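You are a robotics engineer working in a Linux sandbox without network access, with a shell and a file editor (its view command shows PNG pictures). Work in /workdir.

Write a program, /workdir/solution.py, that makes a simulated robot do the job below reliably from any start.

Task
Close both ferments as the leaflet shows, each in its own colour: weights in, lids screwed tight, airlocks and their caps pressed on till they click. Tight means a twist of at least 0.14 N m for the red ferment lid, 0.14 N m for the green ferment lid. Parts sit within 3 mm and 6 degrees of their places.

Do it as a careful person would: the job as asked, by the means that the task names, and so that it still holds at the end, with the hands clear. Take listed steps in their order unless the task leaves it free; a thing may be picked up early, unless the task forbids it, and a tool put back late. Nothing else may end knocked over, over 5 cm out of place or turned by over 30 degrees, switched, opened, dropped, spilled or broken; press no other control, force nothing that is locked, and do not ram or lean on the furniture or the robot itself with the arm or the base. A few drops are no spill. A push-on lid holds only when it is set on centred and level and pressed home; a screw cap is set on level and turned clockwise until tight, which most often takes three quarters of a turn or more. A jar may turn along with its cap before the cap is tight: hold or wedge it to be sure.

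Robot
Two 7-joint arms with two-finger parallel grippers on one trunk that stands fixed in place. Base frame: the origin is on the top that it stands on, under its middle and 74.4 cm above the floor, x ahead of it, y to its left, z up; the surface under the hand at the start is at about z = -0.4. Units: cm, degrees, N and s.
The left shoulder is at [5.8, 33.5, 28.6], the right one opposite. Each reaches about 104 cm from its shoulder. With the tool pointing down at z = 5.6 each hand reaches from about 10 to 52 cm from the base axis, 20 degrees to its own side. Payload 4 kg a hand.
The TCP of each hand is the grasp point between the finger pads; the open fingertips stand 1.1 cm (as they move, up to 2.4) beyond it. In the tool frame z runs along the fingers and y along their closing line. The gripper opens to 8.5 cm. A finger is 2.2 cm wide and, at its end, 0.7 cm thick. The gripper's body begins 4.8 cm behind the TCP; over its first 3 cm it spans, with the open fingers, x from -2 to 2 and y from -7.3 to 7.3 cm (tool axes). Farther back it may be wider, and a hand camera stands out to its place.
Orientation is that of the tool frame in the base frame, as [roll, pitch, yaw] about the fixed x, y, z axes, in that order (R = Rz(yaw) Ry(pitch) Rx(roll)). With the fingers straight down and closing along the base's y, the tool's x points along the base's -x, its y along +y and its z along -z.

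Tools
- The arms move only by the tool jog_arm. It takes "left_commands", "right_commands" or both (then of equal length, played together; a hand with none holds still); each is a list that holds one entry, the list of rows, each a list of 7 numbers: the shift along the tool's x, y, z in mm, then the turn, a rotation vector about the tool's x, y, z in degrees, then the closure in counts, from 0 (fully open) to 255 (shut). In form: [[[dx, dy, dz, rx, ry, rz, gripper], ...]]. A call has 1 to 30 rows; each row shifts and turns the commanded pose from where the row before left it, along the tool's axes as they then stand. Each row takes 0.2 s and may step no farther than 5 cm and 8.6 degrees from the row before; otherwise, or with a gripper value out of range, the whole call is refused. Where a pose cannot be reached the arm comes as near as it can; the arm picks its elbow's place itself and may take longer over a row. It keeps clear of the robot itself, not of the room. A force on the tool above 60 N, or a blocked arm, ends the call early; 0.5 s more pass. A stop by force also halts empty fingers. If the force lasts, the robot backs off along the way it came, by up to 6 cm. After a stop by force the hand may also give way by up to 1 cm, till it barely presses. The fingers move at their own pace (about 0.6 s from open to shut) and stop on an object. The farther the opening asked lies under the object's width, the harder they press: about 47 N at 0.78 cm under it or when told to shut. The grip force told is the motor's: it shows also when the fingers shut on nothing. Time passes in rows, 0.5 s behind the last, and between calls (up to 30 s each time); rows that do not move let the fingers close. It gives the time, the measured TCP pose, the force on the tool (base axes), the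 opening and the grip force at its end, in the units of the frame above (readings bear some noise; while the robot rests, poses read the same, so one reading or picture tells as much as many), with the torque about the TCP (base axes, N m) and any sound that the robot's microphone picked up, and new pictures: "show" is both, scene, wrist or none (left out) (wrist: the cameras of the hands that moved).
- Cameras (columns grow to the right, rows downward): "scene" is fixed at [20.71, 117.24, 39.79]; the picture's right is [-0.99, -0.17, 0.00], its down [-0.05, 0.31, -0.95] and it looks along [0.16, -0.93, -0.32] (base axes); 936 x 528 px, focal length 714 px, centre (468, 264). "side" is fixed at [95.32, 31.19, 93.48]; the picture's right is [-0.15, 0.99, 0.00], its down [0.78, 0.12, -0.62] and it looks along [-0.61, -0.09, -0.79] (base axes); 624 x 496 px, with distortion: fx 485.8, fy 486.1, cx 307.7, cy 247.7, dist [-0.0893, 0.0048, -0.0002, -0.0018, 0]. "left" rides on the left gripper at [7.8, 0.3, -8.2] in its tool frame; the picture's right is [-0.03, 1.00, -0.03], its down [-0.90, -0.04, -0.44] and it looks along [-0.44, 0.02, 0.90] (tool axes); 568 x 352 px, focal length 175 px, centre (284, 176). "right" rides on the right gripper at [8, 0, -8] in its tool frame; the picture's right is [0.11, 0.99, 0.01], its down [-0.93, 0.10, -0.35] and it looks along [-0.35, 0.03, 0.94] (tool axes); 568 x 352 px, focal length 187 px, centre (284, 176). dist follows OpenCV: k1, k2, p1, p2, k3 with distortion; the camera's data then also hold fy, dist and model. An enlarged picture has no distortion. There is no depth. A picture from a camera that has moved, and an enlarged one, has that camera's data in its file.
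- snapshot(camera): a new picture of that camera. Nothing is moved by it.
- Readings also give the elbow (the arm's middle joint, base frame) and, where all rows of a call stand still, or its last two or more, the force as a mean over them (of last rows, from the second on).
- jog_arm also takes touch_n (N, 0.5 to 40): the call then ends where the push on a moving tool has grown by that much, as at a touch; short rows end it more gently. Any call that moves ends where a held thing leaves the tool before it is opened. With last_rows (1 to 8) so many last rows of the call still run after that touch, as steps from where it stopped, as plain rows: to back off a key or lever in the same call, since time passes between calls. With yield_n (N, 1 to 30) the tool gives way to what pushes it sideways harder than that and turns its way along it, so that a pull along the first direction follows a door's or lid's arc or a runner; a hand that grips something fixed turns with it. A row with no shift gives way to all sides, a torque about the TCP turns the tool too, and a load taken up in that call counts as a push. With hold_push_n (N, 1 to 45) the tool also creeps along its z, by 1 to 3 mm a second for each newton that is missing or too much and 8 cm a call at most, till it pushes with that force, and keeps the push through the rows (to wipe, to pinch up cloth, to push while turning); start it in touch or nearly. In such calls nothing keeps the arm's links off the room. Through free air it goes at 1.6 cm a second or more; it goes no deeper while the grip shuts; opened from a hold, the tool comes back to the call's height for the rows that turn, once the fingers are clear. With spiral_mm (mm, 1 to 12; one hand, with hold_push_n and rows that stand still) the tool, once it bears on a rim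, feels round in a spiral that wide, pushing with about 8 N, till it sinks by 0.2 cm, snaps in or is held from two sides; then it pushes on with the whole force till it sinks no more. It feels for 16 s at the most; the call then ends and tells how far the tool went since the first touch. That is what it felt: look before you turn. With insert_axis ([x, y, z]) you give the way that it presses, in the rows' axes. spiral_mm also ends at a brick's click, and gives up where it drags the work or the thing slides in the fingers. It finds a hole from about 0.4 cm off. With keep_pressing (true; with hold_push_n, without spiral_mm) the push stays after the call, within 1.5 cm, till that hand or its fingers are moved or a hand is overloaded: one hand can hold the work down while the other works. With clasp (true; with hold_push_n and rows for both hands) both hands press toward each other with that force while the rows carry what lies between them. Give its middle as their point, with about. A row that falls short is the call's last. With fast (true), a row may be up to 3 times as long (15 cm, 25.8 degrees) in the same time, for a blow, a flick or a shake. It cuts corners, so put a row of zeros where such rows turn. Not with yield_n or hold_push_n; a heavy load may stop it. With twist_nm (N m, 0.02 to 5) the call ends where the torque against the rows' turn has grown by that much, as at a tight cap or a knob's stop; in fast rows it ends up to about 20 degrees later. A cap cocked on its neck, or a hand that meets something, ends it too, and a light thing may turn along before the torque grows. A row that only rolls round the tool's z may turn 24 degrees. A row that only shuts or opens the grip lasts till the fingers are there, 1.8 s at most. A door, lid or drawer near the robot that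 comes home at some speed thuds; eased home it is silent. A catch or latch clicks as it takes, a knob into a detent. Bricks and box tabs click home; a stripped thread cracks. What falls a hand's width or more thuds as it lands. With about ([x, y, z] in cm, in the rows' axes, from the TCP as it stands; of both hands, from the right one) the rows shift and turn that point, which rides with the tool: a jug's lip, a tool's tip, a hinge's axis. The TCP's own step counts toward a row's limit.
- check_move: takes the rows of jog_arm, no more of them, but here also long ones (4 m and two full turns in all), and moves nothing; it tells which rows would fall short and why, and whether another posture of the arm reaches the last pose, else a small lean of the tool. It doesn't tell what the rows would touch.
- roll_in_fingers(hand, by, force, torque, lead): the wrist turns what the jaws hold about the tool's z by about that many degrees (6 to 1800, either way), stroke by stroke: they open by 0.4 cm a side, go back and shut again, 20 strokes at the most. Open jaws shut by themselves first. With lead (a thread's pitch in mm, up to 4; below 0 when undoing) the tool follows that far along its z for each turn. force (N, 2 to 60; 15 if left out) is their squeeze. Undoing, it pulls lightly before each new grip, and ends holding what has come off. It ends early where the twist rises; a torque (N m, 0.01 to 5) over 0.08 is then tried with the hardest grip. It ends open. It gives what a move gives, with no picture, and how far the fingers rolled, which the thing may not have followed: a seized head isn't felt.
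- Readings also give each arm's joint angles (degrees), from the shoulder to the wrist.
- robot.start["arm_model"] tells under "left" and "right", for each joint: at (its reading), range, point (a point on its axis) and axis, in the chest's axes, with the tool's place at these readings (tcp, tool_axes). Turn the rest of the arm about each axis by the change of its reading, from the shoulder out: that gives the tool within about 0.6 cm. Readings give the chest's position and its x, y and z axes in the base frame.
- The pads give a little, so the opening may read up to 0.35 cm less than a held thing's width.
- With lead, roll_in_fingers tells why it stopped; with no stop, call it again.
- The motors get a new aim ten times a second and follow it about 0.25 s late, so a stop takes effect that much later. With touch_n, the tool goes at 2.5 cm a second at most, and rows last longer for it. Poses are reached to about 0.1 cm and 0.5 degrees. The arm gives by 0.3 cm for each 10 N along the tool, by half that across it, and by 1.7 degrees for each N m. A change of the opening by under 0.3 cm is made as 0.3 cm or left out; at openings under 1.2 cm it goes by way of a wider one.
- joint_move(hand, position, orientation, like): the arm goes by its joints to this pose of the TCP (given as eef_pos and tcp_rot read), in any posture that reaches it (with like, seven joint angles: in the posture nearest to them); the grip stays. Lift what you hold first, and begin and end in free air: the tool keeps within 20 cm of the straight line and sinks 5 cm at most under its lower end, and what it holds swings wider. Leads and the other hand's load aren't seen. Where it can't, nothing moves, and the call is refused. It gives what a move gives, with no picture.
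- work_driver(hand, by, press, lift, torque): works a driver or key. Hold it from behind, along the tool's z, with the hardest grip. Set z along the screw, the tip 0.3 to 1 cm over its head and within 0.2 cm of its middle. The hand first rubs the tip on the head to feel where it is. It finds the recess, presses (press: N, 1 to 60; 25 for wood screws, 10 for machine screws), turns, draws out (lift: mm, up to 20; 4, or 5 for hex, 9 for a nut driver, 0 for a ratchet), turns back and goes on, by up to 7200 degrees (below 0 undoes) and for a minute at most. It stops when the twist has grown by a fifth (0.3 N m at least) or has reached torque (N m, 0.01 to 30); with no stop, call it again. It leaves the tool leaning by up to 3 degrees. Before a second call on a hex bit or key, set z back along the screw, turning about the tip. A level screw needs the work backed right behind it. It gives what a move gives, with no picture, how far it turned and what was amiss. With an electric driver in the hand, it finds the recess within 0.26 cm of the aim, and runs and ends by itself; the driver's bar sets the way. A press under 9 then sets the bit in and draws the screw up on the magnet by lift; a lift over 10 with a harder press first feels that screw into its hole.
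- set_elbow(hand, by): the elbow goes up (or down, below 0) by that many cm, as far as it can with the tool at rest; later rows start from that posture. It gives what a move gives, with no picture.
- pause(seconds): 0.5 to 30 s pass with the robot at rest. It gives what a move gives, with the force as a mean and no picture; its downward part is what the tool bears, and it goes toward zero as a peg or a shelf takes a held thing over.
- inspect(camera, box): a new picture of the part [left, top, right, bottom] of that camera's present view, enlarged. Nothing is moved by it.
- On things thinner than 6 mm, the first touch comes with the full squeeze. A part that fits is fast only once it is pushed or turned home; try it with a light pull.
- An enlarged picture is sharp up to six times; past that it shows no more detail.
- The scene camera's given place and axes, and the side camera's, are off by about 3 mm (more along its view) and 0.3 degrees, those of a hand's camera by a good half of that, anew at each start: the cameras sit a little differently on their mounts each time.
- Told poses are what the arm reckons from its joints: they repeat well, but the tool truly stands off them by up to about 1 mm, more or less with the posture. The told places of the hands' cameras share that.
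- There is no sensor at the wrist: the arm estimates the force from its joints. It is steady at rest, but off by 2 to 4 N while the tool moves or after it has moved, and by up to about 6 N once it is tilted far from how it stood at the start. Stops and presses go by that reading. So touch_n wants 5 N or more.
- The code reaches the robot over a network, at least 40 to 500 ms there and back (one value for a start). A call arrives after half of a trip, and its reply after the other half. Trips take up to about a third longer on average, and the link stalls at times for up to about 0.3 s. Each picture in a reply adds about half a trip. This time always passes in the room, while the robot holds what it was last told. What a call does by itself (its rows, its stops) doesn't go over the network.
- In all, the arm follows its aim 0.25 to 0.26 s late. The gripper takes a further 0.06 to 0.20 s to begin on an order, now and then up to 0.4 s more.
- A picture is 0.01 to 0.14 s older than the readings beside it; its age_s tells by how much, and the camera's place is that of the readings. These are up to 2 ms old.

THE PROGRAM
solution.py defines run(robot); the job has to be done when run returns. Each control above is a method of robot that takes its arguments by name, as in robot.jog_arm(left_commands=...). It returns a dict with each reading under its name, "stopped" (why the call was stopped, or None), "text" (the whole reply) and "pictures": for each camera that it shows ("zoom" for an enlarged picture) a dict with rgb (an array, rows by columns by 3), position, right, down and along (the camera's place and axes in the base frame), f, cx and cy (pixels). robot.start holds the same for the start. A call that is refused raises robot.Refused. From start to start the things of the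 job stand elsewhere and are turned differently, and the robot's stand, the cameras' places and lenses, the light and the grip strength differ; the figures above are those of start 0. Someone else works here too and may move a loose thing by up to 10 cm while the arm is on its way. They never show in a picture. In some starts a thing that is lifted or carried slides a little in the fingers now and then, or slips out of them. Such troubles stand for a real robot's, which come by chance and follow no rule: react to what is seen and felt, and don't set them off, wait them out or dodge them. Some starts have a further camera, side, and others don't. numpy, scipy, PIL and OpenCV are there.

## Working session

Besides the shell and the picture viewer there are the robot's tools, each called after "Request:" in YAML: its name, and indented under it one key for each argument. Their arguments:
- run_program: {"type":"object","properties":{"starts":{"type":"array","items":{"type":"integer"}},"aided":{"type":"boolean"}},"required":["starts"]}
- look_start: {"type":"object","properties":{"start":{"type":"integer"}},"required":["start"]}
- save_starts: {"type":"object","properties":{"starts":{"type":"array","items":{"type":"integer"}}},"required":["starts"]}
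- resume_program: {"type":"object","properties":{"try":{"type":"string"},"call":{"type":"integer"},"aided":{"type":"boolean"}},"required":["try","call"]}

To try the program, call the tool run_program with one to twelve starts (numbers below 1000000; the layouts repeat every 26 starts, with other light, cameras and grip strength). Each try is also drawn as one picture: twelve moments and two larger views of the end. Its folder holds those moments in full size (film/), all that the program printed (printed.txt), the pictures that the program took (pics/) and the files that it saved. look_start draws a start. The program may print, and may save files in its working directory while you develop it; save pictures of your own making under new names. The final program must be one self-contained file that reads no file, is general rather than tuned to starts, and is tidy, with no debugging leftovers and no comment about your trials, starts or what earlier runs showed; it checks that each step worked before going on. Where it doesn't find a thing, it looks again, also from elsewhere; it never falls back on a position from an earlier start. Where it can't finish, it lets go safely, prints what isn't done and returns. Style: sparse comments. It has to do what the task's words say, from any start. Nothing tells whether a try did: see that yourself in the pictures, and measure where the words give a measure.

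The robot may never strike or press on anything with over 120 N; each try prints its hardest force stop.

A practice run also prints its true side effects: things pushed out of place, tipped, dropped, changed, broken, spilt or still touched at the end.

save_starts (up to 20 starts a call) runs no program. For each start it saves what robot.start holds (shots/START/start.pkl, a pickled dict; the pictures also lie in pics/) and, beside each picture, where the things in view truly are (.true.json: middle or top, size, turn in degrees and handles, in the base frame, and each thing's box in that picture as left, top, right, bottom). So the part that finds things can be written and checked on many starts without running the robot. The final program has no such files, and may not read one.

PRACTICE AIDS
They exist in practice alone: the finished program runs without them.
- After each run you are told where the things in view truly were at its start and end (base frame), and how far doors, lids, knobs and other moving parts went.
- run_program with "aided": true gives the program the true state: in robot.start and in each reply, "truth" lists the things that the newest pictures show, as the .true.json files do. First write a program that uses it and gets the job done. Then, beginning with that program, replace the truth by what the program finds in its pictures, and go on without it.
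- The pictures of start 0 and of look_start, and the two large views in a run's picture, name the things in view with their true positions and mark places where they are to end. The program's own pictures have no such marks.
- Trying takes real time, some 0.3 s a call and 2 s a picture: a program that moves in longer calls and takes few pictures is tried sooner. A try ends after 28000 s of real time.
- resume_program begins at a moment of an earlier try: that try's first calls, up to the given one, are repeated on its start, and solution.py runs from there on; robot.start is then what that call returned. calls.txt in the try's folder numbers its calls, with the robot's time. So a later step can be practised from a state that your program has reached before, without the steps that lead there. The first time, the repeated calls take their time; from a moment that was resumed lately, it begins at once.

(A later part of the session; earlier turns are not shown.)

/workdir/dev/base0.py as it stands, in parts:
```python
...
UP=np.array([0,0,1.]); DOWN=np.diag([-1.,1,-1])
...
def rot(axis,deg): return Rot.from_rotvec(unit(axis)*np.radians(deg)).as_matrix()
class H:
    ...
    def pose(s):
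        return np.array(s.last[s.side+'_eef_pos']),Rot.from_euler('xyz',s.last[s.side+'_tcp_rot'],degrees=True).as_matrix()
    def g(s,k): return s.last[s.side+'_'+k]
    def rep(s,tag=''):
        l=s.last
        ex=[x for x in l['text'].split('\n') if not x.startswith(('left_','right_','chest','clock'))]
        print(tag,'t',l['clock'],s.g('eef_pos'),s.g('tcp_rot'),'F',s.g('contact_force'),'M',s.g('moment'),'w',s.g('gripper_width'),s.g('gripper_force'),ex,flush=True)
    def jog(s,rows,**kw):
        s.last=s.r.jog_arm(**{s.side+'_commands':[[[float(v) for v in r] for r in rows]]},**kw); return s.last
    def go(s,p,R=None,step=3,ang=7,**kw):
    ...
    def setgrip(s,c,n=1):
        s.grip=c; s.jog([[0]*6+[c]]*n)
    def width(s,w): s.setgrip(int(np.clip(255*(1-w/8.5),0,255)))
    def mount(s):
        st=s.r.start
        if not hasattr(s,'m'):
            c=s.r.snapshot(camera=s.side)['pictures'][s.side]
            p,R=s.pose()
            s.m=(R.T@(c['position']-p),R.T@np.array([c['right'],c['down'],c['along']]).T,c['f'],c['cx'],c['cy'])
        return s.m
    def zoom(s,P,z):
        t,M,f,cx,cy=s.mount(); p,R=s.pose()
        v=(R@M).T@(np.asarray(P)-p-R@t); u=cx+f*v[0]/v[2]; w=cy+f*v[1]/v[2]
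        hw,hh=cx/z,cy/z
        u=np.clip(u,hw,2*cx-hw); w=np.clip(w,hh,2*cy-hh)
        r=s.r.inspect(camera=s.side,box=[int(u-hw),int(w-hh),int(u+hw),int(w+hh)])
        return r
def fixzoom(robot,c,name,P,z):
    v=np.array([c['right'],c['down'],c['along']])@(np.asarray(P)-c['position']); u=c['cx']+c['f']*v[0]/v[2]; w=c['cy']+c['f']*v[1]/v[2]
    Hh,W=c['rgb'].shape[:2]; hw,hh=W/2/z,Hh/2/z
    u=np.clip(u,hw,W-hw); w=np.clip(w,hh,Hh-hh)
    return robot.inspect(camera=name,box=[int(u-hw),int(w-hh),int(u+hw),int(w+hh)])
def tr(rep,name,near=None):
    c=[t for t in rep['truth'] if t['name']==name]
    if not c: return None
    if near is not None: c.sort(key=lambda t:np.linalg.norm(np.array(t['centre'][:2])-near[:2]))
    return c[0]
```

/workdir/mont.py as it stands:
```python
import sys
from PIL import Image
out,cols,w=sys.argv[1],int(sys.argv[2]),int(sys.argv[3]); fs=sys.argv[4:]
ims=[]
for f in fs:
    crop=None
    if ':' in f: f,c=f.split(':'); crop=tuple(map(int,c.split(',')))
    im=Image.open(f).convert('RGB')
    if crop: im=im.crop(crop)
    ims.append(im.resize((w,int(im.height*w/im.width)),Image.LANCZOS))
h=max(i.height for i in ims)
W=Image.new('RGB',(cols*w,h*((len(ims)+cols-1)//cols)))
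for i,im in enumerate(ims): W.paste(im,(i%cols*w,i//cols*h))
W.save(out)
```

View /workdir/tmp/a.png

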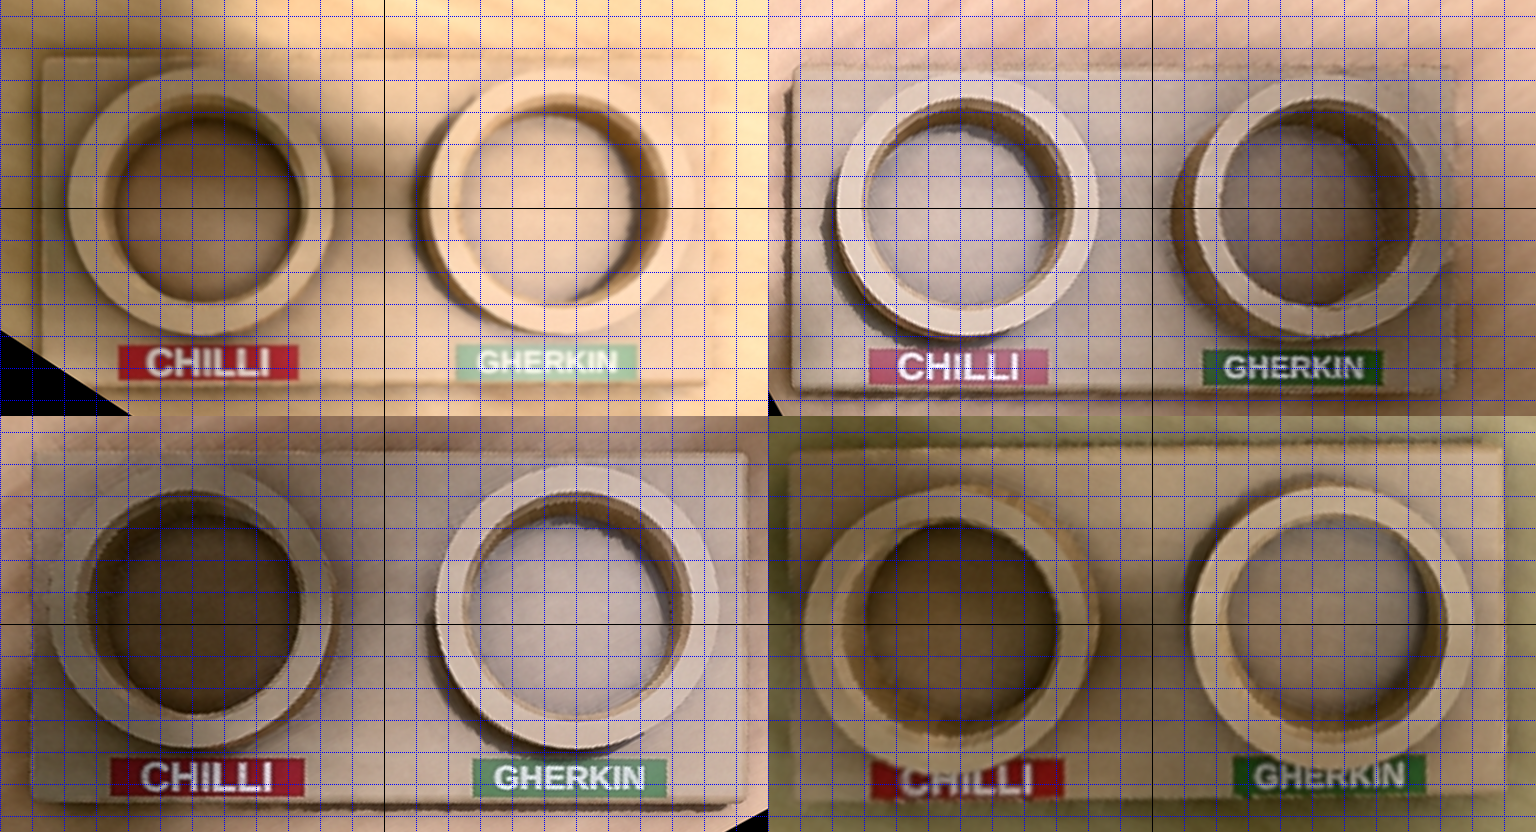

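```bash
cd /workdir; cat >> dev/base0.py <<'E'
def tip(w): return 2.4-5.715+np.sqrt(5.715**2-(w/2-.6)**2)
def show(h,n,near=None):
    t=tr(h.last,n,h.pose()[0] if near is None else near)
    print('   ',n,None if t is None else {k:v for k,v in t.items() if k not in('name','size')})
    return t
def _rep(s,tag=''):
    l=s.last
    ex=[x for x in l['text'].split('\n') if not x.startswith(('left_','right_','chest','clock')) and 'joints allow' not in x]
    print(tag,'t',l['clock'],s.g('eef_pos'),s.g('tcp_rot'),'F',s.g('contact_force'),'M',s.g('moment'),'w',s.g('gripper_width'),s.g('gripper_force'),ex or '',flush=True)
H.rep=_rep
E
cat > dev/e3.py <<'E'
def run(robot):
    st=robot.start
    h=H(robot,'right'); h.mount(); l=H(robot,'left'); l.mount()
    P={n:np.array(tr(st,n,np.array([30,-40]))['centre']) for n in ['gherkin jar','green airlock','green ferment lid','pickle weight','airlock bell','green airlock cap']}
    S=tr(st,'ferment stand'); y=np.radians(S['yaw']); z0=P['gherkin jar'][2]-5.75
    ring=np.array(S['centre'])+5.6*np.array([np.cos(y),np.sin(y),0])+.2*np.array([-np.sin(y),np.cos(y),0]); ring[2]=z0
    def at(p,z): return np.array([p[0],p[1],z0+z])
    def pick(n,z,w,up):
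        h.grip=int(255*(1-w/8.5)); h.go(at(P[n],up),DOWN,step=4); h.go(at(P[n],z+2),DOWN); h.go(at(P[n],z),DOWN,step=1); h.setgrip(255); h.rep('grip '+n)
        h.go(at(P[n],up),DOWN); h.rep('lifted'); p,R=h.pose(); h.last=h.zoom(p+R@[0,0,2],2.2)|{k:v for k,v in h.last.items() if k.startswith(('right','clock'))}; show(h,n)
    pick('gherkin jar',8.6,8.5,21)
    h.go(at(ring,21),DOWN); h.go(at(ring,11.5),DOWN); h.go(at(ring,8.2),DOWN,step=.3,touch_n=8); h.rep('jar down'); show(h,'gherkin jar')
    h.setgrip(0); h.go(at(ring,20),DOWN); h.zoom(at(ring,10),2.5); J=np.array(show(h,'gherkin jar')['centre'])
    pick('pickle weight',1.9+2.4,4,19)
    h.go(at(J,19),DOWN); h.go(at(J,16.5),DOWN); h.go(at(J,11),DOWN,step=.3,touch_n=6); h.rep('weight down'); show(h,'pickle weight')
    h.zoom(at(J,10),2.2); l.zoom(at(J,10),6)
    h.width(1.8); h.rep('open'); h.go(at(J,20),DOWN,step=1); h.setgrip(0); h.zoom(at(J,10),2.5); show(h,'pickle weight')
    pick('green ferment lid',.25+tip(6.1),8.5,19)
    h.go(at(J,19),DOWN); h.go(at(J,14.4),DOWN); h.zoom(at(J,11),2.2); h.go(at(J,11),DOWN,step=.2,touch_n=6); h.rep('lid down'); show(h,'green ferment lid'); l.zoom(at(J,10),6)
    print(h.last['text'])
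    for i in range(12):
        h.jog([[0,0,0,0,0,7.5,255]]*4+[[0]*6+[255]]*2,hold_push_n=15,twist_nm=.3); h.rep(f'turn{i}'); show(h,'green ferment lid'); show(h,'gherkin jar')
    l.zoom(at(J,10),6)
E
cat dev/base0.py dev/e3.py > solution.py
```

```text
(no output)
```

Request:
run_program:
  starts: [16]
  aided: true

```text
start 16: the program ran to its end; ended at 77 s after 53 calls; force stops 0; side effects: fj lid green is still touched; picture: runs/006_start16/film.png
truly, at the start (base frame, cm): ferment stand middle [26.6, -11.5, 1.0], turned -62.0 degrees; chilli jar middle [30.0, 19.6, 6.3], turned 63.0 degrees; pickle weight middle [20.8, 17.7, 1.9], turned 5.0 degrees; airlock bell middle [29.3, 35.3, 2.4], turned -46.0 degrees; gherkin jar middle [40.7, -50.2, 6.3], turned -94.0 degrees; pickle weight middle [31.5, -50.8, 1.9], turned -88.0 degrees; airlock bell middle [41.9, -33.6, 2.4], turned 27.0 degrees; red ferment lid middle [18.9, 26.4, 1.5], turned 168.0 degrees; red airlock middle [32.9, 36.0, 2.1], turned -82.0 degrees; red airlock cap middle [21.3, 37.4, 1.2], turned -76.0 degrees; green ferment lid middle [31.3, -41.8, 1.5], turned -88.0 degrees; green airlock middle [40.5, -41.5, 4.8], turned -88.0 degrees; green airlock cap middle [32.2, -31.5, 1.2], turned 119.0 degrees; enamel tray middle [53.4, -7.3, 0.6], turned -62.0 degrees; butter muslin middle [53.6, -3.5, 2.5], its own corners [[41.0, -7.7, 3.4], [53.6, -12.1, -0.2], [59.8, -13.2, 1.4], [53.1, -3.0, 5.9]], 28% lying open; blue t-shirt middle [65.6, -41.0, 2.6], its own corners (two of the hem, then the upper outer ends) [[74.2, -39.1, -0.5], [67.1, -41.5, -0.6], [59.8, -31.9, -0.6], [72.2, -48.0, -0.6]], the middle of its top edge [56.6, -39.7, -0.4], 21% lying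 open
truly, at the end (base frame, cm): ferment stand middle [26.6, -11.5, 1.0], turned -62.0 degrees; chilli jar middle [30.0, 19.6, 6.3], turned 63.0 degrees; pickle weight middle [20.8, 17.7, 1.9], turned 5.0 degrees; airlock bell middle [29.3, 35.3, 2.4], turned -46.0 degrees; gherkin jar middle [40.6, -50.4, 6.3], turned -98.0 degrees; pickle weight middle [40.6, -50.5, 9.7], turned -91.0 degrees; airlock bell middle [42.0, -33.6, 2.4], turned 27.0 degrees; red ferment lid middle [18.9, 26.4, 1.5], turned 168.0 degrees; red airlock middle [32.9, 36.0, 2.1], turned -82.0 degrees; red airlock cap middle [21.3, 37.4, 1.2], turned -76.0 degrees; green ferment lid middle [40.6, -50.4, 11.8], turned -88.0 degrees; green airlock middle [40.5, -41.6, 4.8], turned -88.0 degrees; green airlock cap middle [32.3, -31.5, 1.2], turned 119.0 degrees; gherkin board middle [35.8, -42.2, 0.5], turned -88.0 degrees; blue t-shirt middle [65.6, -41.0, 2.6], its own corners (two of the hem, then the upper outer ends) [[74.2, -39.1, -0.5], [67.1, -41.5, -0.6], [59.8, -31.9, -0.6], [72.2, -48.0, -0.6]], the middle of its top edge [56.6, -39.7, -0.4], 21% lying open; ferment leaflet middle [53.7, 34.2, 12.6], turned -83.0 degrees
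 [-179.9, 0.0, 29.9] F [-3.3, 0.7, 11.8] M [0.14, -0.1, 0.08] w 6.07 46.5 
    green ferment lid {'centre': [40.5, -50.4, 12.1], 'yaw': 122.0, 'tilt': 0, 'foot_top_z': [11.1, 13.1]}
    gherkin jar {'centre': [40.5, -50.4, 6.3], 'yaw': -96.0, 'tilt': 0, 'foot_top_z': [0.5, 12.0]}
turn5 t 65.6 [40.4, -50.42, 13.21] [-179.9, 0.0, 0.2] F [-3.4, 3.0, 14.3] M [-0.03, 0.07, 0.13] w 6.07 46.8 
    green ferment lid {'centre': [40.5, -50.4, 12.1], 'yaw': 92.0, 'tilt': 0, 'foot_top_z': [11.0, 13.1]}
    gherkin jar {'centre': [40.5, -50.4, 6.3], 'yaw': -96.0, 'tilt': 0, 'foot_top_z': [0.5, 12.1]}
turn6 t 67.4 [40.44, -50.37, 13.18] [179.9, 0.0, -29.8] F [-4.5, 2.0, 13.2] M [0.05, -0.19, 0.03] w 6.07 46.8 
    green ferment lid {'centre': [40.5, -50.4, 12.0], 'yaw': 62.0, 'tilt': 0, 'foot_top_z': [11.0, 13.0]}
    gherkin jar {'centre': [40.5, -50.4, 6.3], 'yaw': -96.0, 'tilt': 0, 'foot_top_z': [0.5, 12.1]}
turn7 t 69.2 [40.48, -50.35, 13.16] [179.9, -0.2, -59.9] F [-2.6, 4.4, 14.6] M [-0.27, -0.02, 0.03] w 6.07 47.2 
    green ferment lid {'centre': [40.5, -50.4, 12.0], 'yaw': 32.0, 'tilt': 0, 'foot_top_z': [11.0, 13.0]}
    gherkin jar {'centre': [40.5, -50.4, 6.3], 'yaw': -97.0, 'tilt': 0, 'foot_top_z': [0.5, 12.0]}
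turn8 t 71.0 [40.54, -50.36, 13.1] [179.9, 0.1, -89.9] F [-1.2, 3.5, 15.0] M [-0.22, 0.25, -0.03] w 6.07 46.7 
    green ferment lid {'centre': [40.6, -50.4, 11.9], 'yaw': 2.0, 'tilt': 0, 'foot_top_z': [10.9, 13.0]}
    gherkin jar {'centre': [40.6, -50.4, 6.3], 'yaw': -97.0, 'tilt': 0, 'foot_top_z': [0.5, 12.0]}
turn9 t 73.1 [40.57, -50.39, 13.07] [-180.0, 0.2, -119.9] F [-1.3, 4.0, 15.4] M [-0.25, -0.08, 0.07] w 6.07 47.1 
    green ferment lid {'centre': [40.5, -50.4, 11.9], 'yaw': -28.0, 'tilt': 0, 'foot_top_z': [10.9, 12.9]}
    gherkin jar {'centre': [40.6, -50.4, 6.3], 'yaw': -98.0, 'tilt': 0, 'foot_top_z': [0.5, 12.0]}
turn10 t 74.9 [40.61, -50.42, 13.04] [179.9, 0.3, -150.0] F [0.2, 1.0, 15.0] M [0.06, -0.01, 0.04] w 6.07 46.4 
    green ferment lid {'centre': [40.6, -50.4, 11.9], 'yaw': -58.0, 'tilt': 0, 'foot_top_z': [10.9, 12.9]}
    gherkin jar {'centre': [40.6, -50.4, 6.3], 'yaw': -98.0, 'tilt': 0, 'foot_top_z': [0.5, 12.0]}
turn11 t 76.7 [40.61, -50.46, 13.01] [179.9, 0.5, -179.9] F [0.0, 0.9, 14.7] M [0.0, -0.18, -0.05] w 6.07 46.8 
    green ferment lid {'centre': [40.6, -50.4, 11.8], 'yaw': -88.0, 'tilt': 0, 'foot_top_z': [10.8, 12.9]}
    gherkin jar {'centre': [40.6, -50.4, 6.3], 'yaw': -98.0, 'tilt': 0, 'foot_top_z': [0.5, 12.0]}
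```

```bash
cd /workdir; D=$(ls -d runs/* | tail -1); grep -v '^left_\|^chest\|^right_' $D/printed.txt | sed "s/'centre': //; s/'foot_top_z'/ft/" | cut -c1-330; tail -16 $D/calls.txt | head -4; python3 mont.py tmp/a.png 4 440 $D/pics/*zoom.png
```

```text
grip gherkin jar t 8.0 [40.69, -50.18, 9.2] [-179.7, 0.1, 179.9] F [0.6, -0.3, 1.8] M [-0.27, -0.14, 0.06] w 5.97 47.2 
lifted t 9.4 [40.64, -50.26, 20.39] [179.8, 0.0, 180.0] F [-1.6, 1.1, -1.4] M [-0.22, -0.16, -0.02] w 3.43 2.8 ['stopped in row 5 (right hand): the held thing left the tool; the commanded pose is now the measured one']
    gherkin jar {[40.4, -50.4, 6.3], 'yaw': -95.0, 'tilt': 0, ft: [0.5, 12.0]}
jar down t 16.7 [29.43, -16.35, 8.7] [179.7, -0.3, -180.0] F [-1.8, 1.0, 1.6] M [-0.15, -0.35, 0.05] w 0.0 37.9 
    gherkin jar {[40.4, -50.4, 6.3], 'yaw': -95.0, 'tilt': 0, ft: [0.5, 12.0]}
    gherkin jar {[40.4, -50.4, 6.3], 'yaw': -95.0, 'tilt': 0, ft: [0.5, 12.0]}
grip pickle weight t 27.5 [31.55, -50.74, 4.84] [179.9, -0.2, 179.7] F [-0.8, 1.8, 1.1] M [-0.33, -0.15, 0.06] w 1.39 46.8 
lifted t 29.2 [31.36, -50.78, 19.6] [-179.9, 0.1, -179.8] F [-2.5, 0.8, -0.8] M [-0.11, -0.48, -0.04] w 1.39 46.9 
    pickle weight {[31.4, -50.8, 16.7], 'yaw': -88.0, 'tilt': 0, ft: [15.3, 18.1]}
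weight down t 35.6 [40.43, -50.44, 12.63] [179.7, -0.1, 179.7] F [0.7, -0.3, 0.7] M [0.07, 0.01, 0.13] w 1.39 46.8 ["stopped in row 17 (right hand): the force on the tool changed by as much as was asked; the commanded pose now lies on the row's line, as far along as the tool got"]
    pickle weight {[40.4, -50.4, 9.7], 'yaw': -88.0, 'tilt': 0, ft: [8.3, 11.1]}
open t 36.8 [40.41, -50.44, 12.63] [179.7, -0.1, -179.9] F [-0.4, -0.6, 1.0] M [0.07, -0.01, 0.17] w 1.82 0.0 
    pickle weight {[40.4, -50.4, 9.7], 'yaw': -88.0, 'tilt': 0, ft: [8.3, 11.1]}
grip green ferment lid t 46.3 [31.37, -41.85, 2.69] [-179.9, -0.1, -179.9] F [0.5, 0.2, 1.2] M [-0.05, 0.01, 0.13] w 6.07 46.9 
lifted t 48.2 [31.23, -41.78, 19.61] [179.9, 0.2, 179.9] F [-0.3, 0.4, -0.9] M [-0.06, -0.05, -0.18] w 6.07 46.9 
    green ferment lid {[31.2, -41.8, 18.5], 'yaw': -89.0, 'tilt': 0, ft: [17.4, 19.5]}
lid down t 54.0 [40.43, -50.41, 13.43] [-179.9, 0.0, -180.0] F [-1.1, 0.1, 1.7] M [-0.04, -0.21, 0.01] w 6.07 46.7 ["stopped in row 11 (right hand): the force on the tool changed by as much as was asked; the commanded pose now lies on the row's line, as far along as the tool got"]
    green ferment lid {[40.4, -50.4, 12.3], 'yaw': -88.0, 'tilt': 0, ft: [11.2, 13.3]}
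clock: 54.0
right joints allow a turn about the tool's z of: [360.0, -40.0]
stopped in row 11 (right hand): the force on the tool changed by as much as was asked; the commanded pose now lies on the row's line, as far along as the tool got
turn0 t 56.3 [40.47, -50.45, 13.4] [180.0, 0.0, 150.2] F [-3.5, 1.6, 14.2] M [-0.42, -0.07, -0.05] w 6.07 47.2 
    green ferment lid {[40.4, -50.4, 12.2], 'yaw': -118.0, 'tilt': 0, ft: [11.2, 13.2]}
    gherkin jar {[40.4, -50.4, 6.3], 'yaw': -96.0, 'tilt': 0, ft: [0.5, 12.0]}
turn1 t 58.5 [40.45, -50.45, 13.34] [-179.9, 0.1, 120.1] F [-2.9, -1.7, 15.2] M [0.24, -0.08, 0.12] w 6.07 46.7 
    green ferment lid {[40.4, -50.4, 12.2], 'yaw': -148.0, 'tilt': 0, ft: [11.2, 13.2]}
    gherkin jar {[40.4, -50.4, 6.3], 'yaw': -96.0, 'tilt': 0, ft: [0.5, 12.0]}
turn2 t 60.2 [40.41, -50.46, 13.31] [180.0, 0.0, 89.9] F [-2.9, 1.0, 12.8] M [0.03, -0.01, 0.18] w 6.07 46.8 
    green ferment lid {[40.4, -50.4, 12.1], 'yaw': -178.0, 'tilt': 0, ft: [11.1, 13.1]}
    gherkin jar {[40.4, -50.4, 6.3], 'yaw': -96.0, 'tilt': 0, ft: [0.5, 12.0]}
turn3 t 62.0 [40.39, -50.44, 13.28] [-180.0, -0.1, 59.9] F [-3.1, 1.1, 14.9] M [-0.06, 0.14, 0.06] w 6.07 46.9 
    green ferment lid {[40.4, -50.4, 12.1], 'yaw': 152.0, 'tilt': 0, ft: [11.1, 13.1]}
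    gherkin jar {[40.4, -50.4, 6.3], 'yaw': -96.0, 'tilt': 0, ft: [0.5, 12.0]}
turn4 t 63.8 [40.38, -50.42, 13.24] [-179.9, 0.0, 29.9] F [-3.3, 0.7, 11.8] M [0.14, -0.1, 0.08] w 6.07 46.5 
    green ferment lid {[40.5, -50.4, 12.1], 'yaw': 122.0, 'tilt': 0, ft: [11.1, 13.1]}
    gherkin jar {[40.5, -50.4, 6.3], 'yaw': -96.0, 'tilt': 0, ft: [0.5, 12.0]}
turn5 t 65.6 [40.4, -50.42, 13.21] [-179.9, 0.0, 0.2] F [-3.4, 3.0, 14.3] M [-0.03, 0.07, 0.13] w 6.07 46.8 
    green ferment lid {[40.5, -50.4, 12.1], 'yaw': 92.0, 'tilt': 0, ft: [11.0, 13.1]}
    gherkin jar {[40.5, -50.4, 6.3], 'yaw': -96.0, 'tilt': 0, ft: [0.5, 12.1]}
turn6 t 67.4 [40.44, -50.37, 13.18] [179.9, 0.0, -29.8] F [-4.5, 2.0, 13.2] M [0.05, -0.19, 0.03] w 6.07 46.8 
    green ferment lid {[40.5, -50.4, 12.0], 'yaw': 62.0, 'tilt': 0, ft: [11.0, 13.0]}
    gherkin jar {[40.5, -50.4, 6.3], 'yaw': -96.0, 'tilt': 0, ft: [0.5, 12.1]}
turn7 t 69.2 [40.48, -50.35, 13.16] [179.9, -0.2, -59.9] F [-2.6, 4.4, 14.6] M [-0.27, -0.02, 0.03] w 6.07 47.2 
    green ferment lid {[40.5, -50.4, 12.0], 'yaw': 32.0, 'tilt': 0, ft: [11.0, 13.0]}
    gherkin jar {[40.5, -50.4, 6.3], 'yaw': -97.0, 'tilt': 0, ft: [0.5, 12.0]}
turn8 t 71.0 [40.54, -50.36, 13.1] [179.9, 0.1, -89.9] F [-1.2, 3.5, 15.0] M [-0.22, 0.25, -0.03] w 6.07 46.7 
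    green ferment lid {[40.6, -50.4, 11.9], 'yaw': 2.0, 'tilt': 0, ft: [10.9, 13.0]}
    gherkin jar {[40.6, -50.4, 6.3], 'yaw': -97.0, 'tilt': 0, ft: [0.5, 12.0]}
turn9 t 73.1 [40.57, -50.39, 13.07] [-180.0, 0.2, -119.9] F [-1.3, 4.0, 15.4] M [-0.25, -0.08, 0.07] w 6.07 47.1 
    green ferment lid {[40.5, -50.4, 11.9], 'yaw': -28.0, 'tilt': 0, ft: [10.9, 12.9]}
    gherkin jar {[40.6, -50.4, 6.3], 'yaw': -98.0, 'tilt': 0, ft: [0.5, 12.0]}
turn10 t 74.9 [40.61, -50.42, 13.04] [179.9, 0.3, -150.0] F [0.2, 1.0, 15.0] M [0.06, -0.01, 0.04] w 6.07 46.4 
    green ferment lid {[40.6, -50.4, 11.9], 'yaw': -58.0, 'tilt': 0, ft: [10.9, 12.9]}
    gherkin jar {[40.6, -50.4, 6.3], 'yaw': -98.0, 'tilt': 0, ft: [0.5, 12.0]}
turn11 t 76.7 [40.61, -50.46, 13.01] [179.9, 0.5, -179.9] F [0.0, 0.9, 14.7] M [0.0, -0.18, -0.05] w 6.07 46.8 
    green ferment lid {[40.6, -50.4, 11.8], 'yaw': -88.0, 'tilt': 0, ft: [10.8, 12.9]}
    gherkin jar {[40.6, -50.4, 6.3], 'yaw': -98.0, 'tilt': 0, ft: [0.5, 12.0]}
38 51.1 s inspect
39 54.0 s jog_arm
40 54.0 s inspect
41 56.3 s jog_arm
```

View /workdir/tmp/a.png

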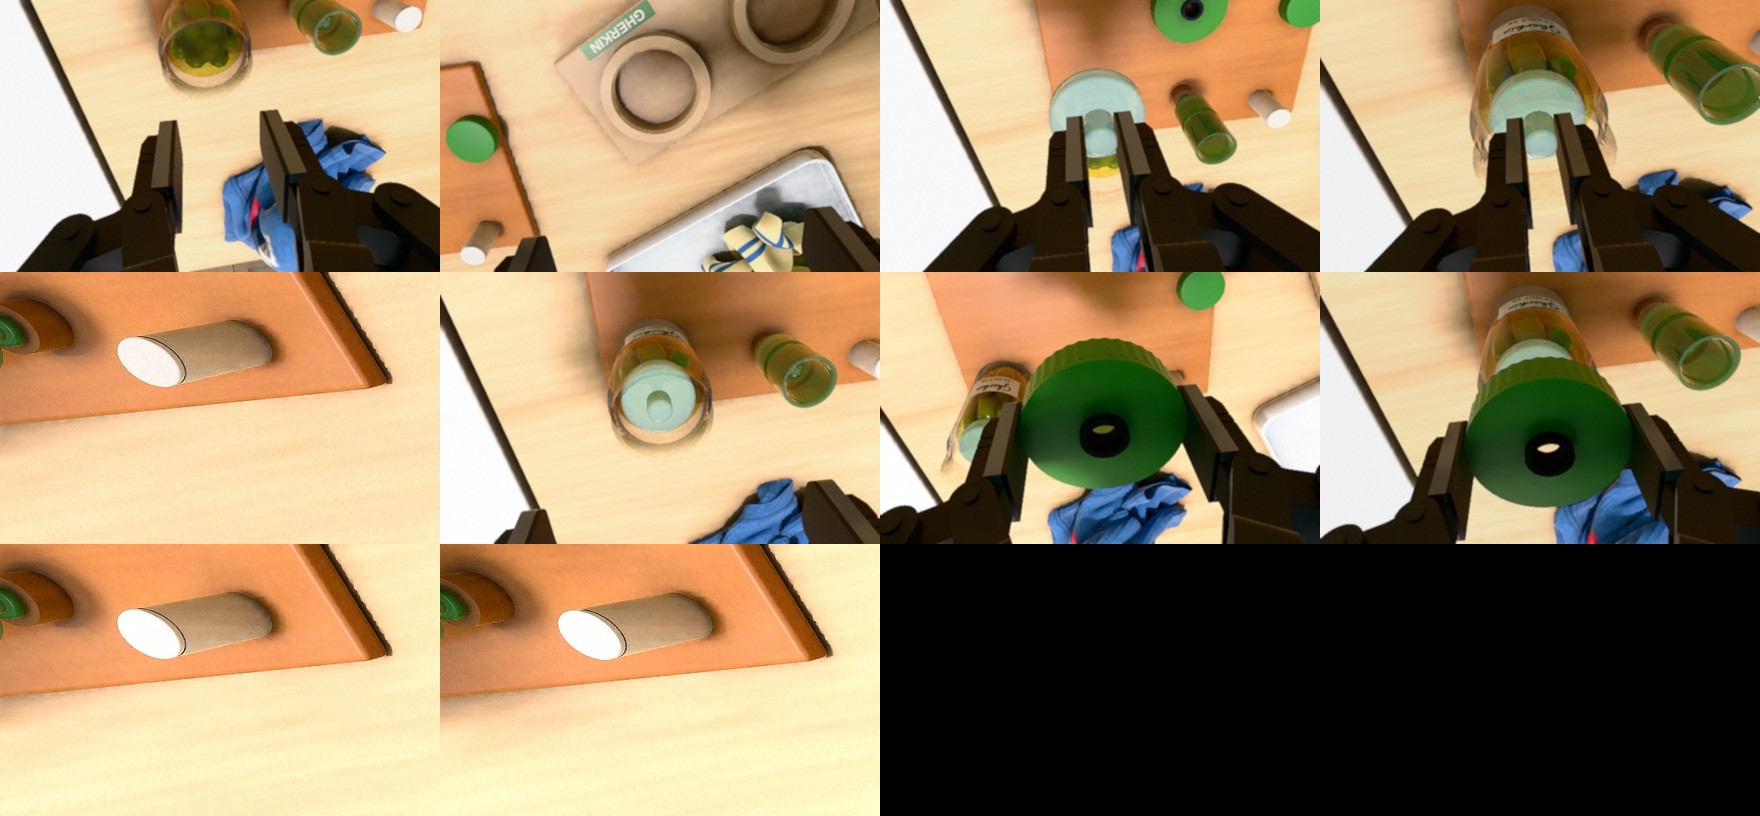

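```bash
cd /workdir; cat >> dev/base0.py <<'E'
_lf=open('log.txt','a')
def print(*a,**k): _lf.write(' '.join(map(str,a))+'\n'); _lf.flush()
def show(h,n,near=None):
    t=tr(h.last,n,h.pose()[0] if near is None else near)
    print('   ',n,*([None] if t is None else [v for k,v in t.items() if k not in('name','size')]))
    return t
E
cat > dev/e4.py <<'E'
def run(robot):
    h=H(robot,'right'); h.last=robot.pause(seconds=.5); h.mount(); h.grip=255
    l=H(robot,'left'); l.last=h.last; l.mount()
    z0=.53
    def at(p,z): return np.array([p[0],p[1],z0+z])
    P={'green airlock':[40.5,-41.56],'airlock bell':[41.96,-33.6],'green airlock cap':[32.26,-31.5]}
    h.width(7.2); h.jog([[0,0,-.4,0,0,-20,h.grip]]*11); h.jog([[0]*6+[h.grip]]); h.rep('back'); h.setgrip(255); h.rep('regrip')
    for i in range(12):
        h.jog([[0,0,0,0,0,5,255]]*4+[[0]*6+[255]]*3,hold_push_n=15,twist_nm=.45); h.rep(f'turn{i}'); show(h,'green ferment lid'); J=show(h,'gherkin jar')['centre']
        if h.last['stopped']: break
    h.setgrip(0); h.rep('open'); h.go(at(J,24),rot(UP,100)@h.pose()[1]); h.go(at(J,24),DOWN); h.zoom(at(J,12),3); J=show(h,'green ferment lid')['centre']
    def pick(n,z,w,up,R=DOWN):
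        h.grip=int(255*(1-w/8.5)); h.go(at(h.pose()[0],up)); h.go(at(P[n],up),R,step=4); h.go(at(P[n],z+2),R); h.go(at(P[n],z),R,step=1); h.setgrip(255); h.rep('grip '+n)
        h.go(at(P[n],z+3),R,step=.5);  h.go(at(P[n],up),R); h.rep('lifted'); p,R=h.pose(); h.last=h.zoom(p+R@[0,0,2],2.2)|{k:v for k,v in h.last.items() if k.startswith(('right','clock'))}; show(h,n)
    R=rot(UP,-90)@DOWN
    pick('green airlock',8,5.5,25,R)
    h.go(at(J,25),R); h.go(at(J,21),R); h.zoom(at(J,14),3); h.go(at(J,18),R,step=.2,touch_n=6); h.rep('al down'); show(h,'green airlock')
    for f in(8,14,20,28,36,45):
        h.jog([[0]*6+[255]]*5,hold_push_n=f); h.rep(f'push{f}'); show(h,'green airlock')
        if 'click' in h.last['text']: break
    h.zoom(at(J,14),3)
    h.go(h.pose()[0],R); h.rep('relax'); h.width(5.5); h.rep('open'); h.go(at(J,28),R); h.zoom(at(J,18),4); J=show(h,'green airlock')['centre']
    pick('airlock bell',3+2.4,4.5,28,R)
    h.go(at(J,28),R); h.go(at(J,26),R); h.zoom(at(J,20),3); h.go(at(J,21.5),R,step=.2,touch_n=6); h.rep('bell down'); show(h,'airlock bell')
    h.go(h.pose()[0]+UP*.2,R); h.width(3); h.rep('open'); h.go(at(J,28),R); h.zoom(at(J,18),4); show(h,'airlock bell')
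    pick('green airlock cap',.25+tip(3.8),6,28,R)
    h.go(at(J,28),R); h.go(at(J,23),R); h.zoom(at(J,20),3); h.go(at(J,20),R,step=.2,touch_n=6); h.rep('cap down'); show(h,'green airlock cap')
    for f in(8,14,20,28,36,45):
        h.jog([[0]*6+[255]]*5,hold_push_n=f); h.rep(f'push{f}'); show(h,'green airlock cap')
        if 'click' in h.last['text']: break
    h.go(h.pose()[0],R); h.rep('relax'); h.width(5.5); h.rep('open'); h.go(at(J,28),R); h.zoom(at(J,18),4); show(h,'green airlock cap'); show(h,'green airlock')
    c=robot.snapshot(camera='scene')['pictures']['scene']; fixzoom(robot,c,'scene',at(J,11),5)
E
cat dev/base0.py dev/e4.py > solution.py; cat > lg.sh <<'E'
D=$(ls -d runs/* | tail -1); cat $D/log.txt | sed "s/; the commanded pose.*got//; s/the force on the tool changed by as much as was asked/touch/" | cut -c1-${1:-330}
E
```

```text
(no output)
```

Request:
resume_program:
  try: "006_start16"
  call: 53
  aided: true

```text
start 16: the program ran to its end; ended at 210 s after 86 calls; force stops 0; side effects: none; picture: runs/007_start16/film.png
truly, at the start (base frame, cm): ferment stand middle [26.6, -11.5, 1.0], turned -62.0 degrees; chilli jar middle [30.0, 19.6, 6.3], turned 63.0 degrees; pickle weight middle [20.8, 17.7, 1.9], turned 5.0 degrees; airlock bell middle [29.3, 35.3, 2.4], turned -46.0 degrees; gherkin jar middle [40.7, -50.2, 6.3], turned -94.0 degrees; pickle weight middle [31.5, -50.8, 1.9], turned -88.0 degrees; airlock bell middle [41.9, -33.6, 2.4], turned 27.0 degrees; red ferment lid middle [18.9, 26.4, 1.5], turned 168.0 degrees; red airlock middle [32.9, 36.0, 2.1], turned -82.0 degrees; red airlock cap middle [21.3, 37.4, 1.2], turned -76.0 degrees; green ferment lid middle [31.3, -41.8, 1.5], turned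 -88.0 degrees; green airlock middle [40.5, -41.5, 4.8], turned -88.0 degrees; green airlock cap middle [32.2, -31.5, 1.2], turned 119.0 degrees; enamel tray middle [53.4, -7.3, 0.6], turned -62.0 degrees; butter muslin middle [53.6, -3.5, 2.5], its own corners [[41.0, -7.7, 3.4], [53.6, -12.1, -0.2], [59.8, -13.2, 1.4], [53.1, -3.0, 5.9]], 28% lying open; blue t-shirt middle [65.6, -41.0, 2.6], its own corners (two of the hem, then the upper outer ends) [[74.2, -39.1, -0.5], [67.1, -41.5, -0.6], [59.8, -31.9, -0.6], [72.2, -48.0, -0.6]], the middle of its top edge [56.6, -39.7, -0.4], 21% lying open
truly, at the end (base frame, cm): ferment stand middle [26.6, -11.5, 1.0], turned -62.0 degrees; chilli jar middle [30.0, 19.6, 6.3], turned 63.0 degrees; pickle weight middle [20.8, 17.7, 1.9], turned 5.0 degrees; airlock bell middle [29.3, 35.3, 2.4], turned -46.0 degrees; gherkin jar middle [40.1, -49.9, 10.9], turned 114.0 degrees; pickle weight middle [40.1, -49.9, 14.3], turned 122.0 degrees; airlock bell middle [42.0, -33.7, 2.4], turned 27.0 degrees; red ferment lid middle [18.9, 26.4, 1.5], turned 168.0 degrees; red airlock middle [32.9, 36.0, 2.1], turned -82.0 degrees; red airlock cap middle [21.3, 37.4, 1.2], turned -76.0 degrees; green ferment lid middle [40.2, -50.1, 16.3], turned 31.0 degrees; green airlock middle [40.3, -50.2, 20.4], turned -90.0 degrees; green airlock cap middle [33.1, -38.5, 1.2], turned 119.0 degrees; gherkin board middle [35.9, -42.2, 0.5], turned -88.0 degrees; ferment leaflet middle [53.7, 34.2, 12.6], turned -83.0 degrees; blue t-shirt middle [65.6, -41.0, 2.6], its own corners (two of the hem, then the upper outer ends) [[74.2, -39.1, -0.5], [67.1, -41.5, -0.6], [59.8, -31.9, -0.6], [72.2, -48.0, -0.6]], the middle of its top edge [56.6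, -39.7, -0.4], 21% lying open
```

```bash
cd /workdir; sh lg.sh; D=$(ls -d runs/* | tail -1); python3 mont.py tmp/a.png 4 440 $(ls $D/pics/*zoom.png | tail -12)
```

```text
back t 84.0 [40.38, -50.39, 12.73] [180.0, -0.2, 39.8] F [-0.1, 1.1, 0.2] M [-0.13, -0.05, 0.01] w 7.19 0.1 
regrip t 85.7 [40.42, -50.43, 12.75] [180.0, -0.3, 39.8] F [-0.1, 0.7, 0.7] M [-0.2, -0.09, 0.01] w 6.01 46.1 
turn0 t 87.7 [40.47, -50.48, 12.7] [-179.7, -0.3, 20.1] F [-1.1, 0.4, 15.8] M [-0.13, 0.09, -0.01] w 6.01 46.7 
    green ferment lid [40.6, -50.4, 11.8] -108.0 0 [10.8, 12.8]
    gherkin jar [40.6, -50.4, 6.3] -98.0 0 [0.5, 12.0]
turn1 t 89.7 [40.49, -50.43, 12.67] [-179.8, -0.4, 0.1] F [-0.1, -0.8, 14.7] M [0.18, 0.27, 0.01] w 6.01 46.2 
    green ferment lid [40.6, -50.4, 11.8] -128.0 0 [10.8, 12.8]
    gherkin jar [40.6, -50.4, 6.3] -98.0 0 [0.5, 12.0]
turn2 t 91.7 [40.51, -50.4, 12.65] [-179.9, -0.3, -19.9] F [-3.2, 0.6, 15.2] M [-0.18, -0.35, -0.05] w 6.01 46.8 
    green ferment lid [40.6, -50.4, 11.8] -148.0 0 [10.8, 12.8]
    gherkin jar [40.6, -50.4, 6.3] -98.0 0 [0.5, 12.0]
turn3 t 94.1 [40.52, -50.4, 12.63] [-179.8, -0.4, -39.9] F [-3.0, -1.8, 14.3] M [-0.06, -0.42, 0.06] w 6.01 46.3 
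    green ferment lid [40.6, -50.4, 11.8] -168.0 0 [10.8, 12.8]
    gherkin jar [40.6, -50.4, 6.3] -99.0 0 [0.5, 12.0]
turn4 t 96.5 [40.62, -50.37, 12.64] [-179.7, -0.3, -59.7] F [0.0, 1.6, 14.7] M [-0.34, -0.12, 0.18] w 6.01 46.7 
    green ferment lid [40.7, -50.4, 11.7] 173.0 0 [10.7, 12.8]
    gherkin jar [40.7, -50.4, 6.3] -104.0 0 [0.5, 12.0]
turn5 t 98.4 [40.51, -50.48, 12.62] [-179.8, -0.3, -79.7] F [-0.3, -0.9, 14.1] M [-0.15, 0.12, 0.09] w 6.01 46.4 
    green ferment lid [40.6, -50.6, 11.7] 153.0 0 [10.7, 12.7]
    gherkin jar [40.6, -50.6, 6.3] -124.0 0 [0.5, 12.0]
turn6 t 101.2 [40.53, -50.45, 12.62] [-179.9, -0.1, -99.6] F [-1.3, -0.2, 15.3] M [-0.16, -0.07, 0.14] w 6.01 46.7 
    green ferment lid [40.6, -50.5, 11.7] 133.0 0 [10.7, 12.7]
    gherkin jar [40.6, -50.5, 6.3] -144.0 0 [0.5, 12.0]
turn7 t 103.6 [40.52, -50.43, 12.61] [-179.8, -0.1, -119.7] F [0.1, 0.3, 14.3] M [0.07, 0.04, 0.29] w 6.01 47.2 
    green ferment lid [40.5, -50.5, 11.7] 113.0 0 [10.7, 12.7]
    gherkin jar [40.5, -50.5, 6.3] -164.0 0 [0.5, 12.0]
turn8 t 105.6 [40.49, -50.45, 12.61] [-179.9, 0.1, -139.7] F [-1.4, 0.4, 12.7] M [-0.06, -0.1, 0.33] w 6.01 47.0 
    green ferment lid [40.4, -50.5, 11.7] 93.0 0 [10.7, 12.7]
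    gherkin jar [40.4, -50.5, 6.3] 176.0 0 [0.5, 12.0]
turn9 t 107.6 [40.5, -50.43, 12.61] [-179.8, 0.2, -159.6] F [-0.7, 0.1, 14.6] M [-0.02, 0.08, 0.09] w 6.01 47.3 
    green ferment lid [40.5, -50.5, 11.7] 73.0 0 [10.7, 12.7]
    gherkin jar [40.5, -50.5, 6.3] 156.0 0 [0.5, 12.0]
turn10 t 110.0 [40.56, -50.52, 12.61] [-179.9, 0.5, -179.9] F [-1.7, -0.8, 13.3] M [-0.18, -0.3, 0.14] w 6.01 46.6 
    green ferment lid [40.5, -50.5, 11.7] 53.0 0 [10.7, 12.7]
    gherkin jar [40.5, -50.5, 6.3] 136.0 0 [0.5, 12.0]
turn11 t 112.1 [40.54, -50.5, 12.62] [180.0, 0.4, 160.6] F [-1.8, -0.7, 2.7] M [0.04, -0.28, 0.24] w 6.01 46.3 ['stopped in row 5 (right hand): the torque grew by the amount asked; the commanded pose is now the measured one']
    green ferment lid [40.5, -50.5, 11.8] 33.0 0 [10.8, 12.8]
    gherkin jar [40.5, -50.5, 6.3] 116.0 0 [0.5, 12.0]
open t 113.3 [40.54, -50.5, 12.61] [180.0, 0.4, 160.6] F [-1.5, -0.6, 2.0] M [0.05, -0.29, 0.22] w 8.48 0.0 
    green ferment lid [40.5, -50.5, 11.8] 33.0 0 [10.8, 12.8]
grip green airlock t 129.5 [40.53, -41.52, 8.58] [-179.7, 0.1, 89.8] F [-0.7, 1.4, 2.6] M [-0.22, 0.0, 0.26] w 3.2 47.0 
lifted t 132.8 [40.32, -41.67, 21.75] [179.7, 0.0, 90.3] F [-0.7, -0.1, 0.6] M [0.05, -0.05, -0.03] w 3.2 46.8 ['right hand out of reach, approached as far as the arm can: row 4 (row 4: joint 6, 7 at its end (1 is at the shoulder); short by 1.0 cm and 0.0 degrees)']
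    green airlock [40.4, -41.7, 17.9] -88.0 1 [13.7, 22.2]
al down t 140.2 [40.46, -50.46, 19.74] [180.0, -0.1, 89.7] F [-2.1, -0.7, 2.9] M [0.14, -0.21, 0.13] w 3.2 46.3 ["stopped in row 12 (right hand): touch"]
    green airlock [40.5, -50.5, 15.9] -88.0 1 [11.7, 20.2]
push8 t 141.8 [40.49, -50.47, 19.73] [-179.9, -0.1, 89.8] F [-2.8, 0.5, 6.9] M [-0.02, -0.1, 0.13] w 3.2 46.9 
    green airlock [40.5, -50.5, 15.9] -88.0 0 [11.6, 20.2]
push14 t 143.4 [40.54, -50.52, 19.67] [-179.9, -0.2, 89.8] F [-2.1, 2.9, 13.7] M [-0.16, 0.07, 0.08] w 3.2 46.1 
    green airlock [40.6, -50.5, 15.9] -88.0 0 [11.6, 20.2]
push20 t 145.0 [40.53, -50.52, 19.6] [-179.9, -0.1, 89.8] F [-2.3, 3.3, 18.6] M [-0.13, 0.15, 0.03] w 3.2 46.7 ['heard: snap']
    green airlock [40.5, -50.6, 15.8] -88.0 0 [11.5, 20.1]
push28 t 146.6 [40.56, -50.52, 19.58] [179.9, 0.0, 89.8] F [-3.3, 4.7, 30.0] M [-0.21, -0.01, 0.05] w 3.2 46.8 
    green airlock [40.6, -50.6, 15.8] -88.0 0 [11.5, 20.1]
push36 t 148.2 [40.55, -50.58, 19.16] [179.8, 0.1, 89.7] F [-3.7, 3.6, 32.1] M [-0.09, 0.06, 0.11] w 3.2 46.4 
    green airlock [40.6, -50.6, 15.8] -88.0 0 [11.5, 20.0]
push45 t 149.7 [40.56, -50.63, 17.58] [179.8, 0.2, 89.7] F [-2.2, 2.3, 31.7] M [-0.26, 0.09, 0.08] w 3.2 46.6 
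    green airlock [40.6, -50.5, 15.8] -88.0 0 [11.5, 20.0]
relax t 150.7 [40.59, -50.63, 17.58] [179.9, 0.2, 90.1] F [-3.2, 0.3, 30.9] M [-0.09, 0.09, 0.02] w 3.2 46.6 
open t 152.3 [40.57, -50.6, 17.49] [179.9, 0.1, 90.1] F [0.8, -1.4, 1.4] M [0.14, -0.06, 0.25] w 5.54 0.0 
    green airlock [40.5, -50.5, 15.8] -88.0 0 [11.6, 20.1]
grip airlock bell t 160.0 [40.93, -40.88, 17.61] [179.6, -0.2, 90.6] F [-0.1, -0.2, 2.1] M [0.02, -0.08, 0.04] w 0.0 34.0 
lifted t 161.9 [40.72, -39.99, 17.58] [179.6, -0.2, 91.1] F [-1.5, -0.5, -0.3] M [0.15, -0.21, 0.11] w 0.0 34.4 ['right hand out of reach, approached as far as the arm can: row 1 (row 1: joint 6, 7 at its end (1 is at the shoulder); short by 1.9 cm and 1.0 degrees)']
    airlock bell [42.0, -33.6, 2.4] 27.0 0 [0.5, 4.3]
bell down t 170.1 [40.54, -50.48, 22.14] [179.9, 0.1, 90.1] F [-1.6, 0.3, 0.0] M [-0.11, -0.36, 0.21] w 0.0 34.8 
    airlock bell [42.0, -33.6, 2.4] 27.0 0 [0.5, 4.3]
open t 172.0 [40.53, -50.47, 22.36] [179.9, 0.1, 90.1] F [-0.7, 0.4, -0.8] M [-0.15, 0.01, 0.08] w 3.0 0.0 
    airlock bell [42.0, -33.6, 2.4] 27.0 0 [0.5, 4.3]
grip green airlock cap t 181.2 [32.28, -31.48, 3.08] [-179.9, -0.4, 90.0] F [0.7, 0.8, -0.7] M [-0.11, 0.1, 0.14] w 0.0 35.7 
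lifted t 185.0 [32.17, -31.51, 22.88] [179.9, 0.1, 90.0] F [-0.7, 0.1, -0.6] M [0.1, -0.23, -0.06] w 0.0 36.5 ['right hand out of reach, approached as far as the arm can: row 7 (row 7: joint 6, 7 at its end (1 is at the shoulder); short by 2.9 cm and 0.0 degrees)']
    green airlock cap [33.1, -38.5, 1.2] 119.0 0 [0.5, 1.8]
cap down t 191.7 [40.53, -50.58, 21.4] [179.9, 0.0, 90.0] F [-0.5, -0.8, 1.5] M [0.16, -0.23, 0.25] w 0.0 37.2 ["stopped in row 13 (right hand): touch"]
    green airlock cap [33.1, -38.5, 1.2] 119.0 0 [0.5, 1.8]
push8 t 193.2 [40.56, -50.62, 21.39] [179.8, 0.2, 90.0] F [-0.8, -0.4, 7.6] M [0.13, -0.24, 0.25] w 0.0 36.7 
    green airlock cap [33.1, -38.5, 1.2] 119.0 0 [0.5, 1.8]
push14 t 194.8 [40.58, -50.61, 21.35] [179.7, 0.2, 90.0] F [-1.3, 0.6, 14.2] M [0.1, -0.17, 0.25] w 0.0 36.3 
    green airlock cap [33.1, -38.5, 1.2] 119.0 0 [0.5, 1.8]
push20 t 196.4 [40.59, -50.55, 21.35] [179.7, 0.3, 90.0] F [-1.3, 1.4, 19.9] M [0.02, 0.02, 0.2] w 0.0 36.8 
    green airlock cap [33.1, -38.5, 1.2] 119.0 0 [0.5, 1.8]
push28 t 198.0 [40.57, -50.6, 21.34] [179.6, 0.3, 90.1] F [-1.8, 2.6, 27.2] M [0.14, -0.15, 0.14] w 0.0 37.0 
    green airlock cap [33.1, -38.5, 1.2] 119.0 0 [0.5, 1.8]
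push36 t 199.6 [40.6, -50.6, 21.33] [179.6, 0.4, 90.0] F [-3.7, 2.8, 36.2] M [0.17, -0.09, 0.17] w 0.0 36.9 
    green airlock cap [33.1, -38.5, 1.2] 119.0 0 [0.5, 1.8]
push45 t 201.2 [40.64, -50.66, 21.32] [179.6, 0.4, 90.1] F [-4.2, 3.8, 44.8] M [0.21, -0.01, 0.18] w 0.0 36.7 
    green airlock cap [33.1, -38.5, 1.2] 119.0 0 [0.5, 1.8]
relax t 202.0 [40.63, -50.74, 21.32] [179.6, 0.2, 90.1] F [-2.1, 5.1, 43.7] M [-0.07, -0.17, 0.01] w 0.0 36.5 
open t 208.4 [40.69, -50.75, 21.53] [179.5, 0.7, 90.2] F [-0.7, 1.5, 3.7] M [-0.44, -0.16, -0.09] w 0.96 0.1 
    green airlock cap [33.1, -38.5, 1.2] 119.0 0 [0.5, 1.8]
    green airlock [40.3, -50.3, 20.4] -90.0 3 [16.1, 24.8]
```

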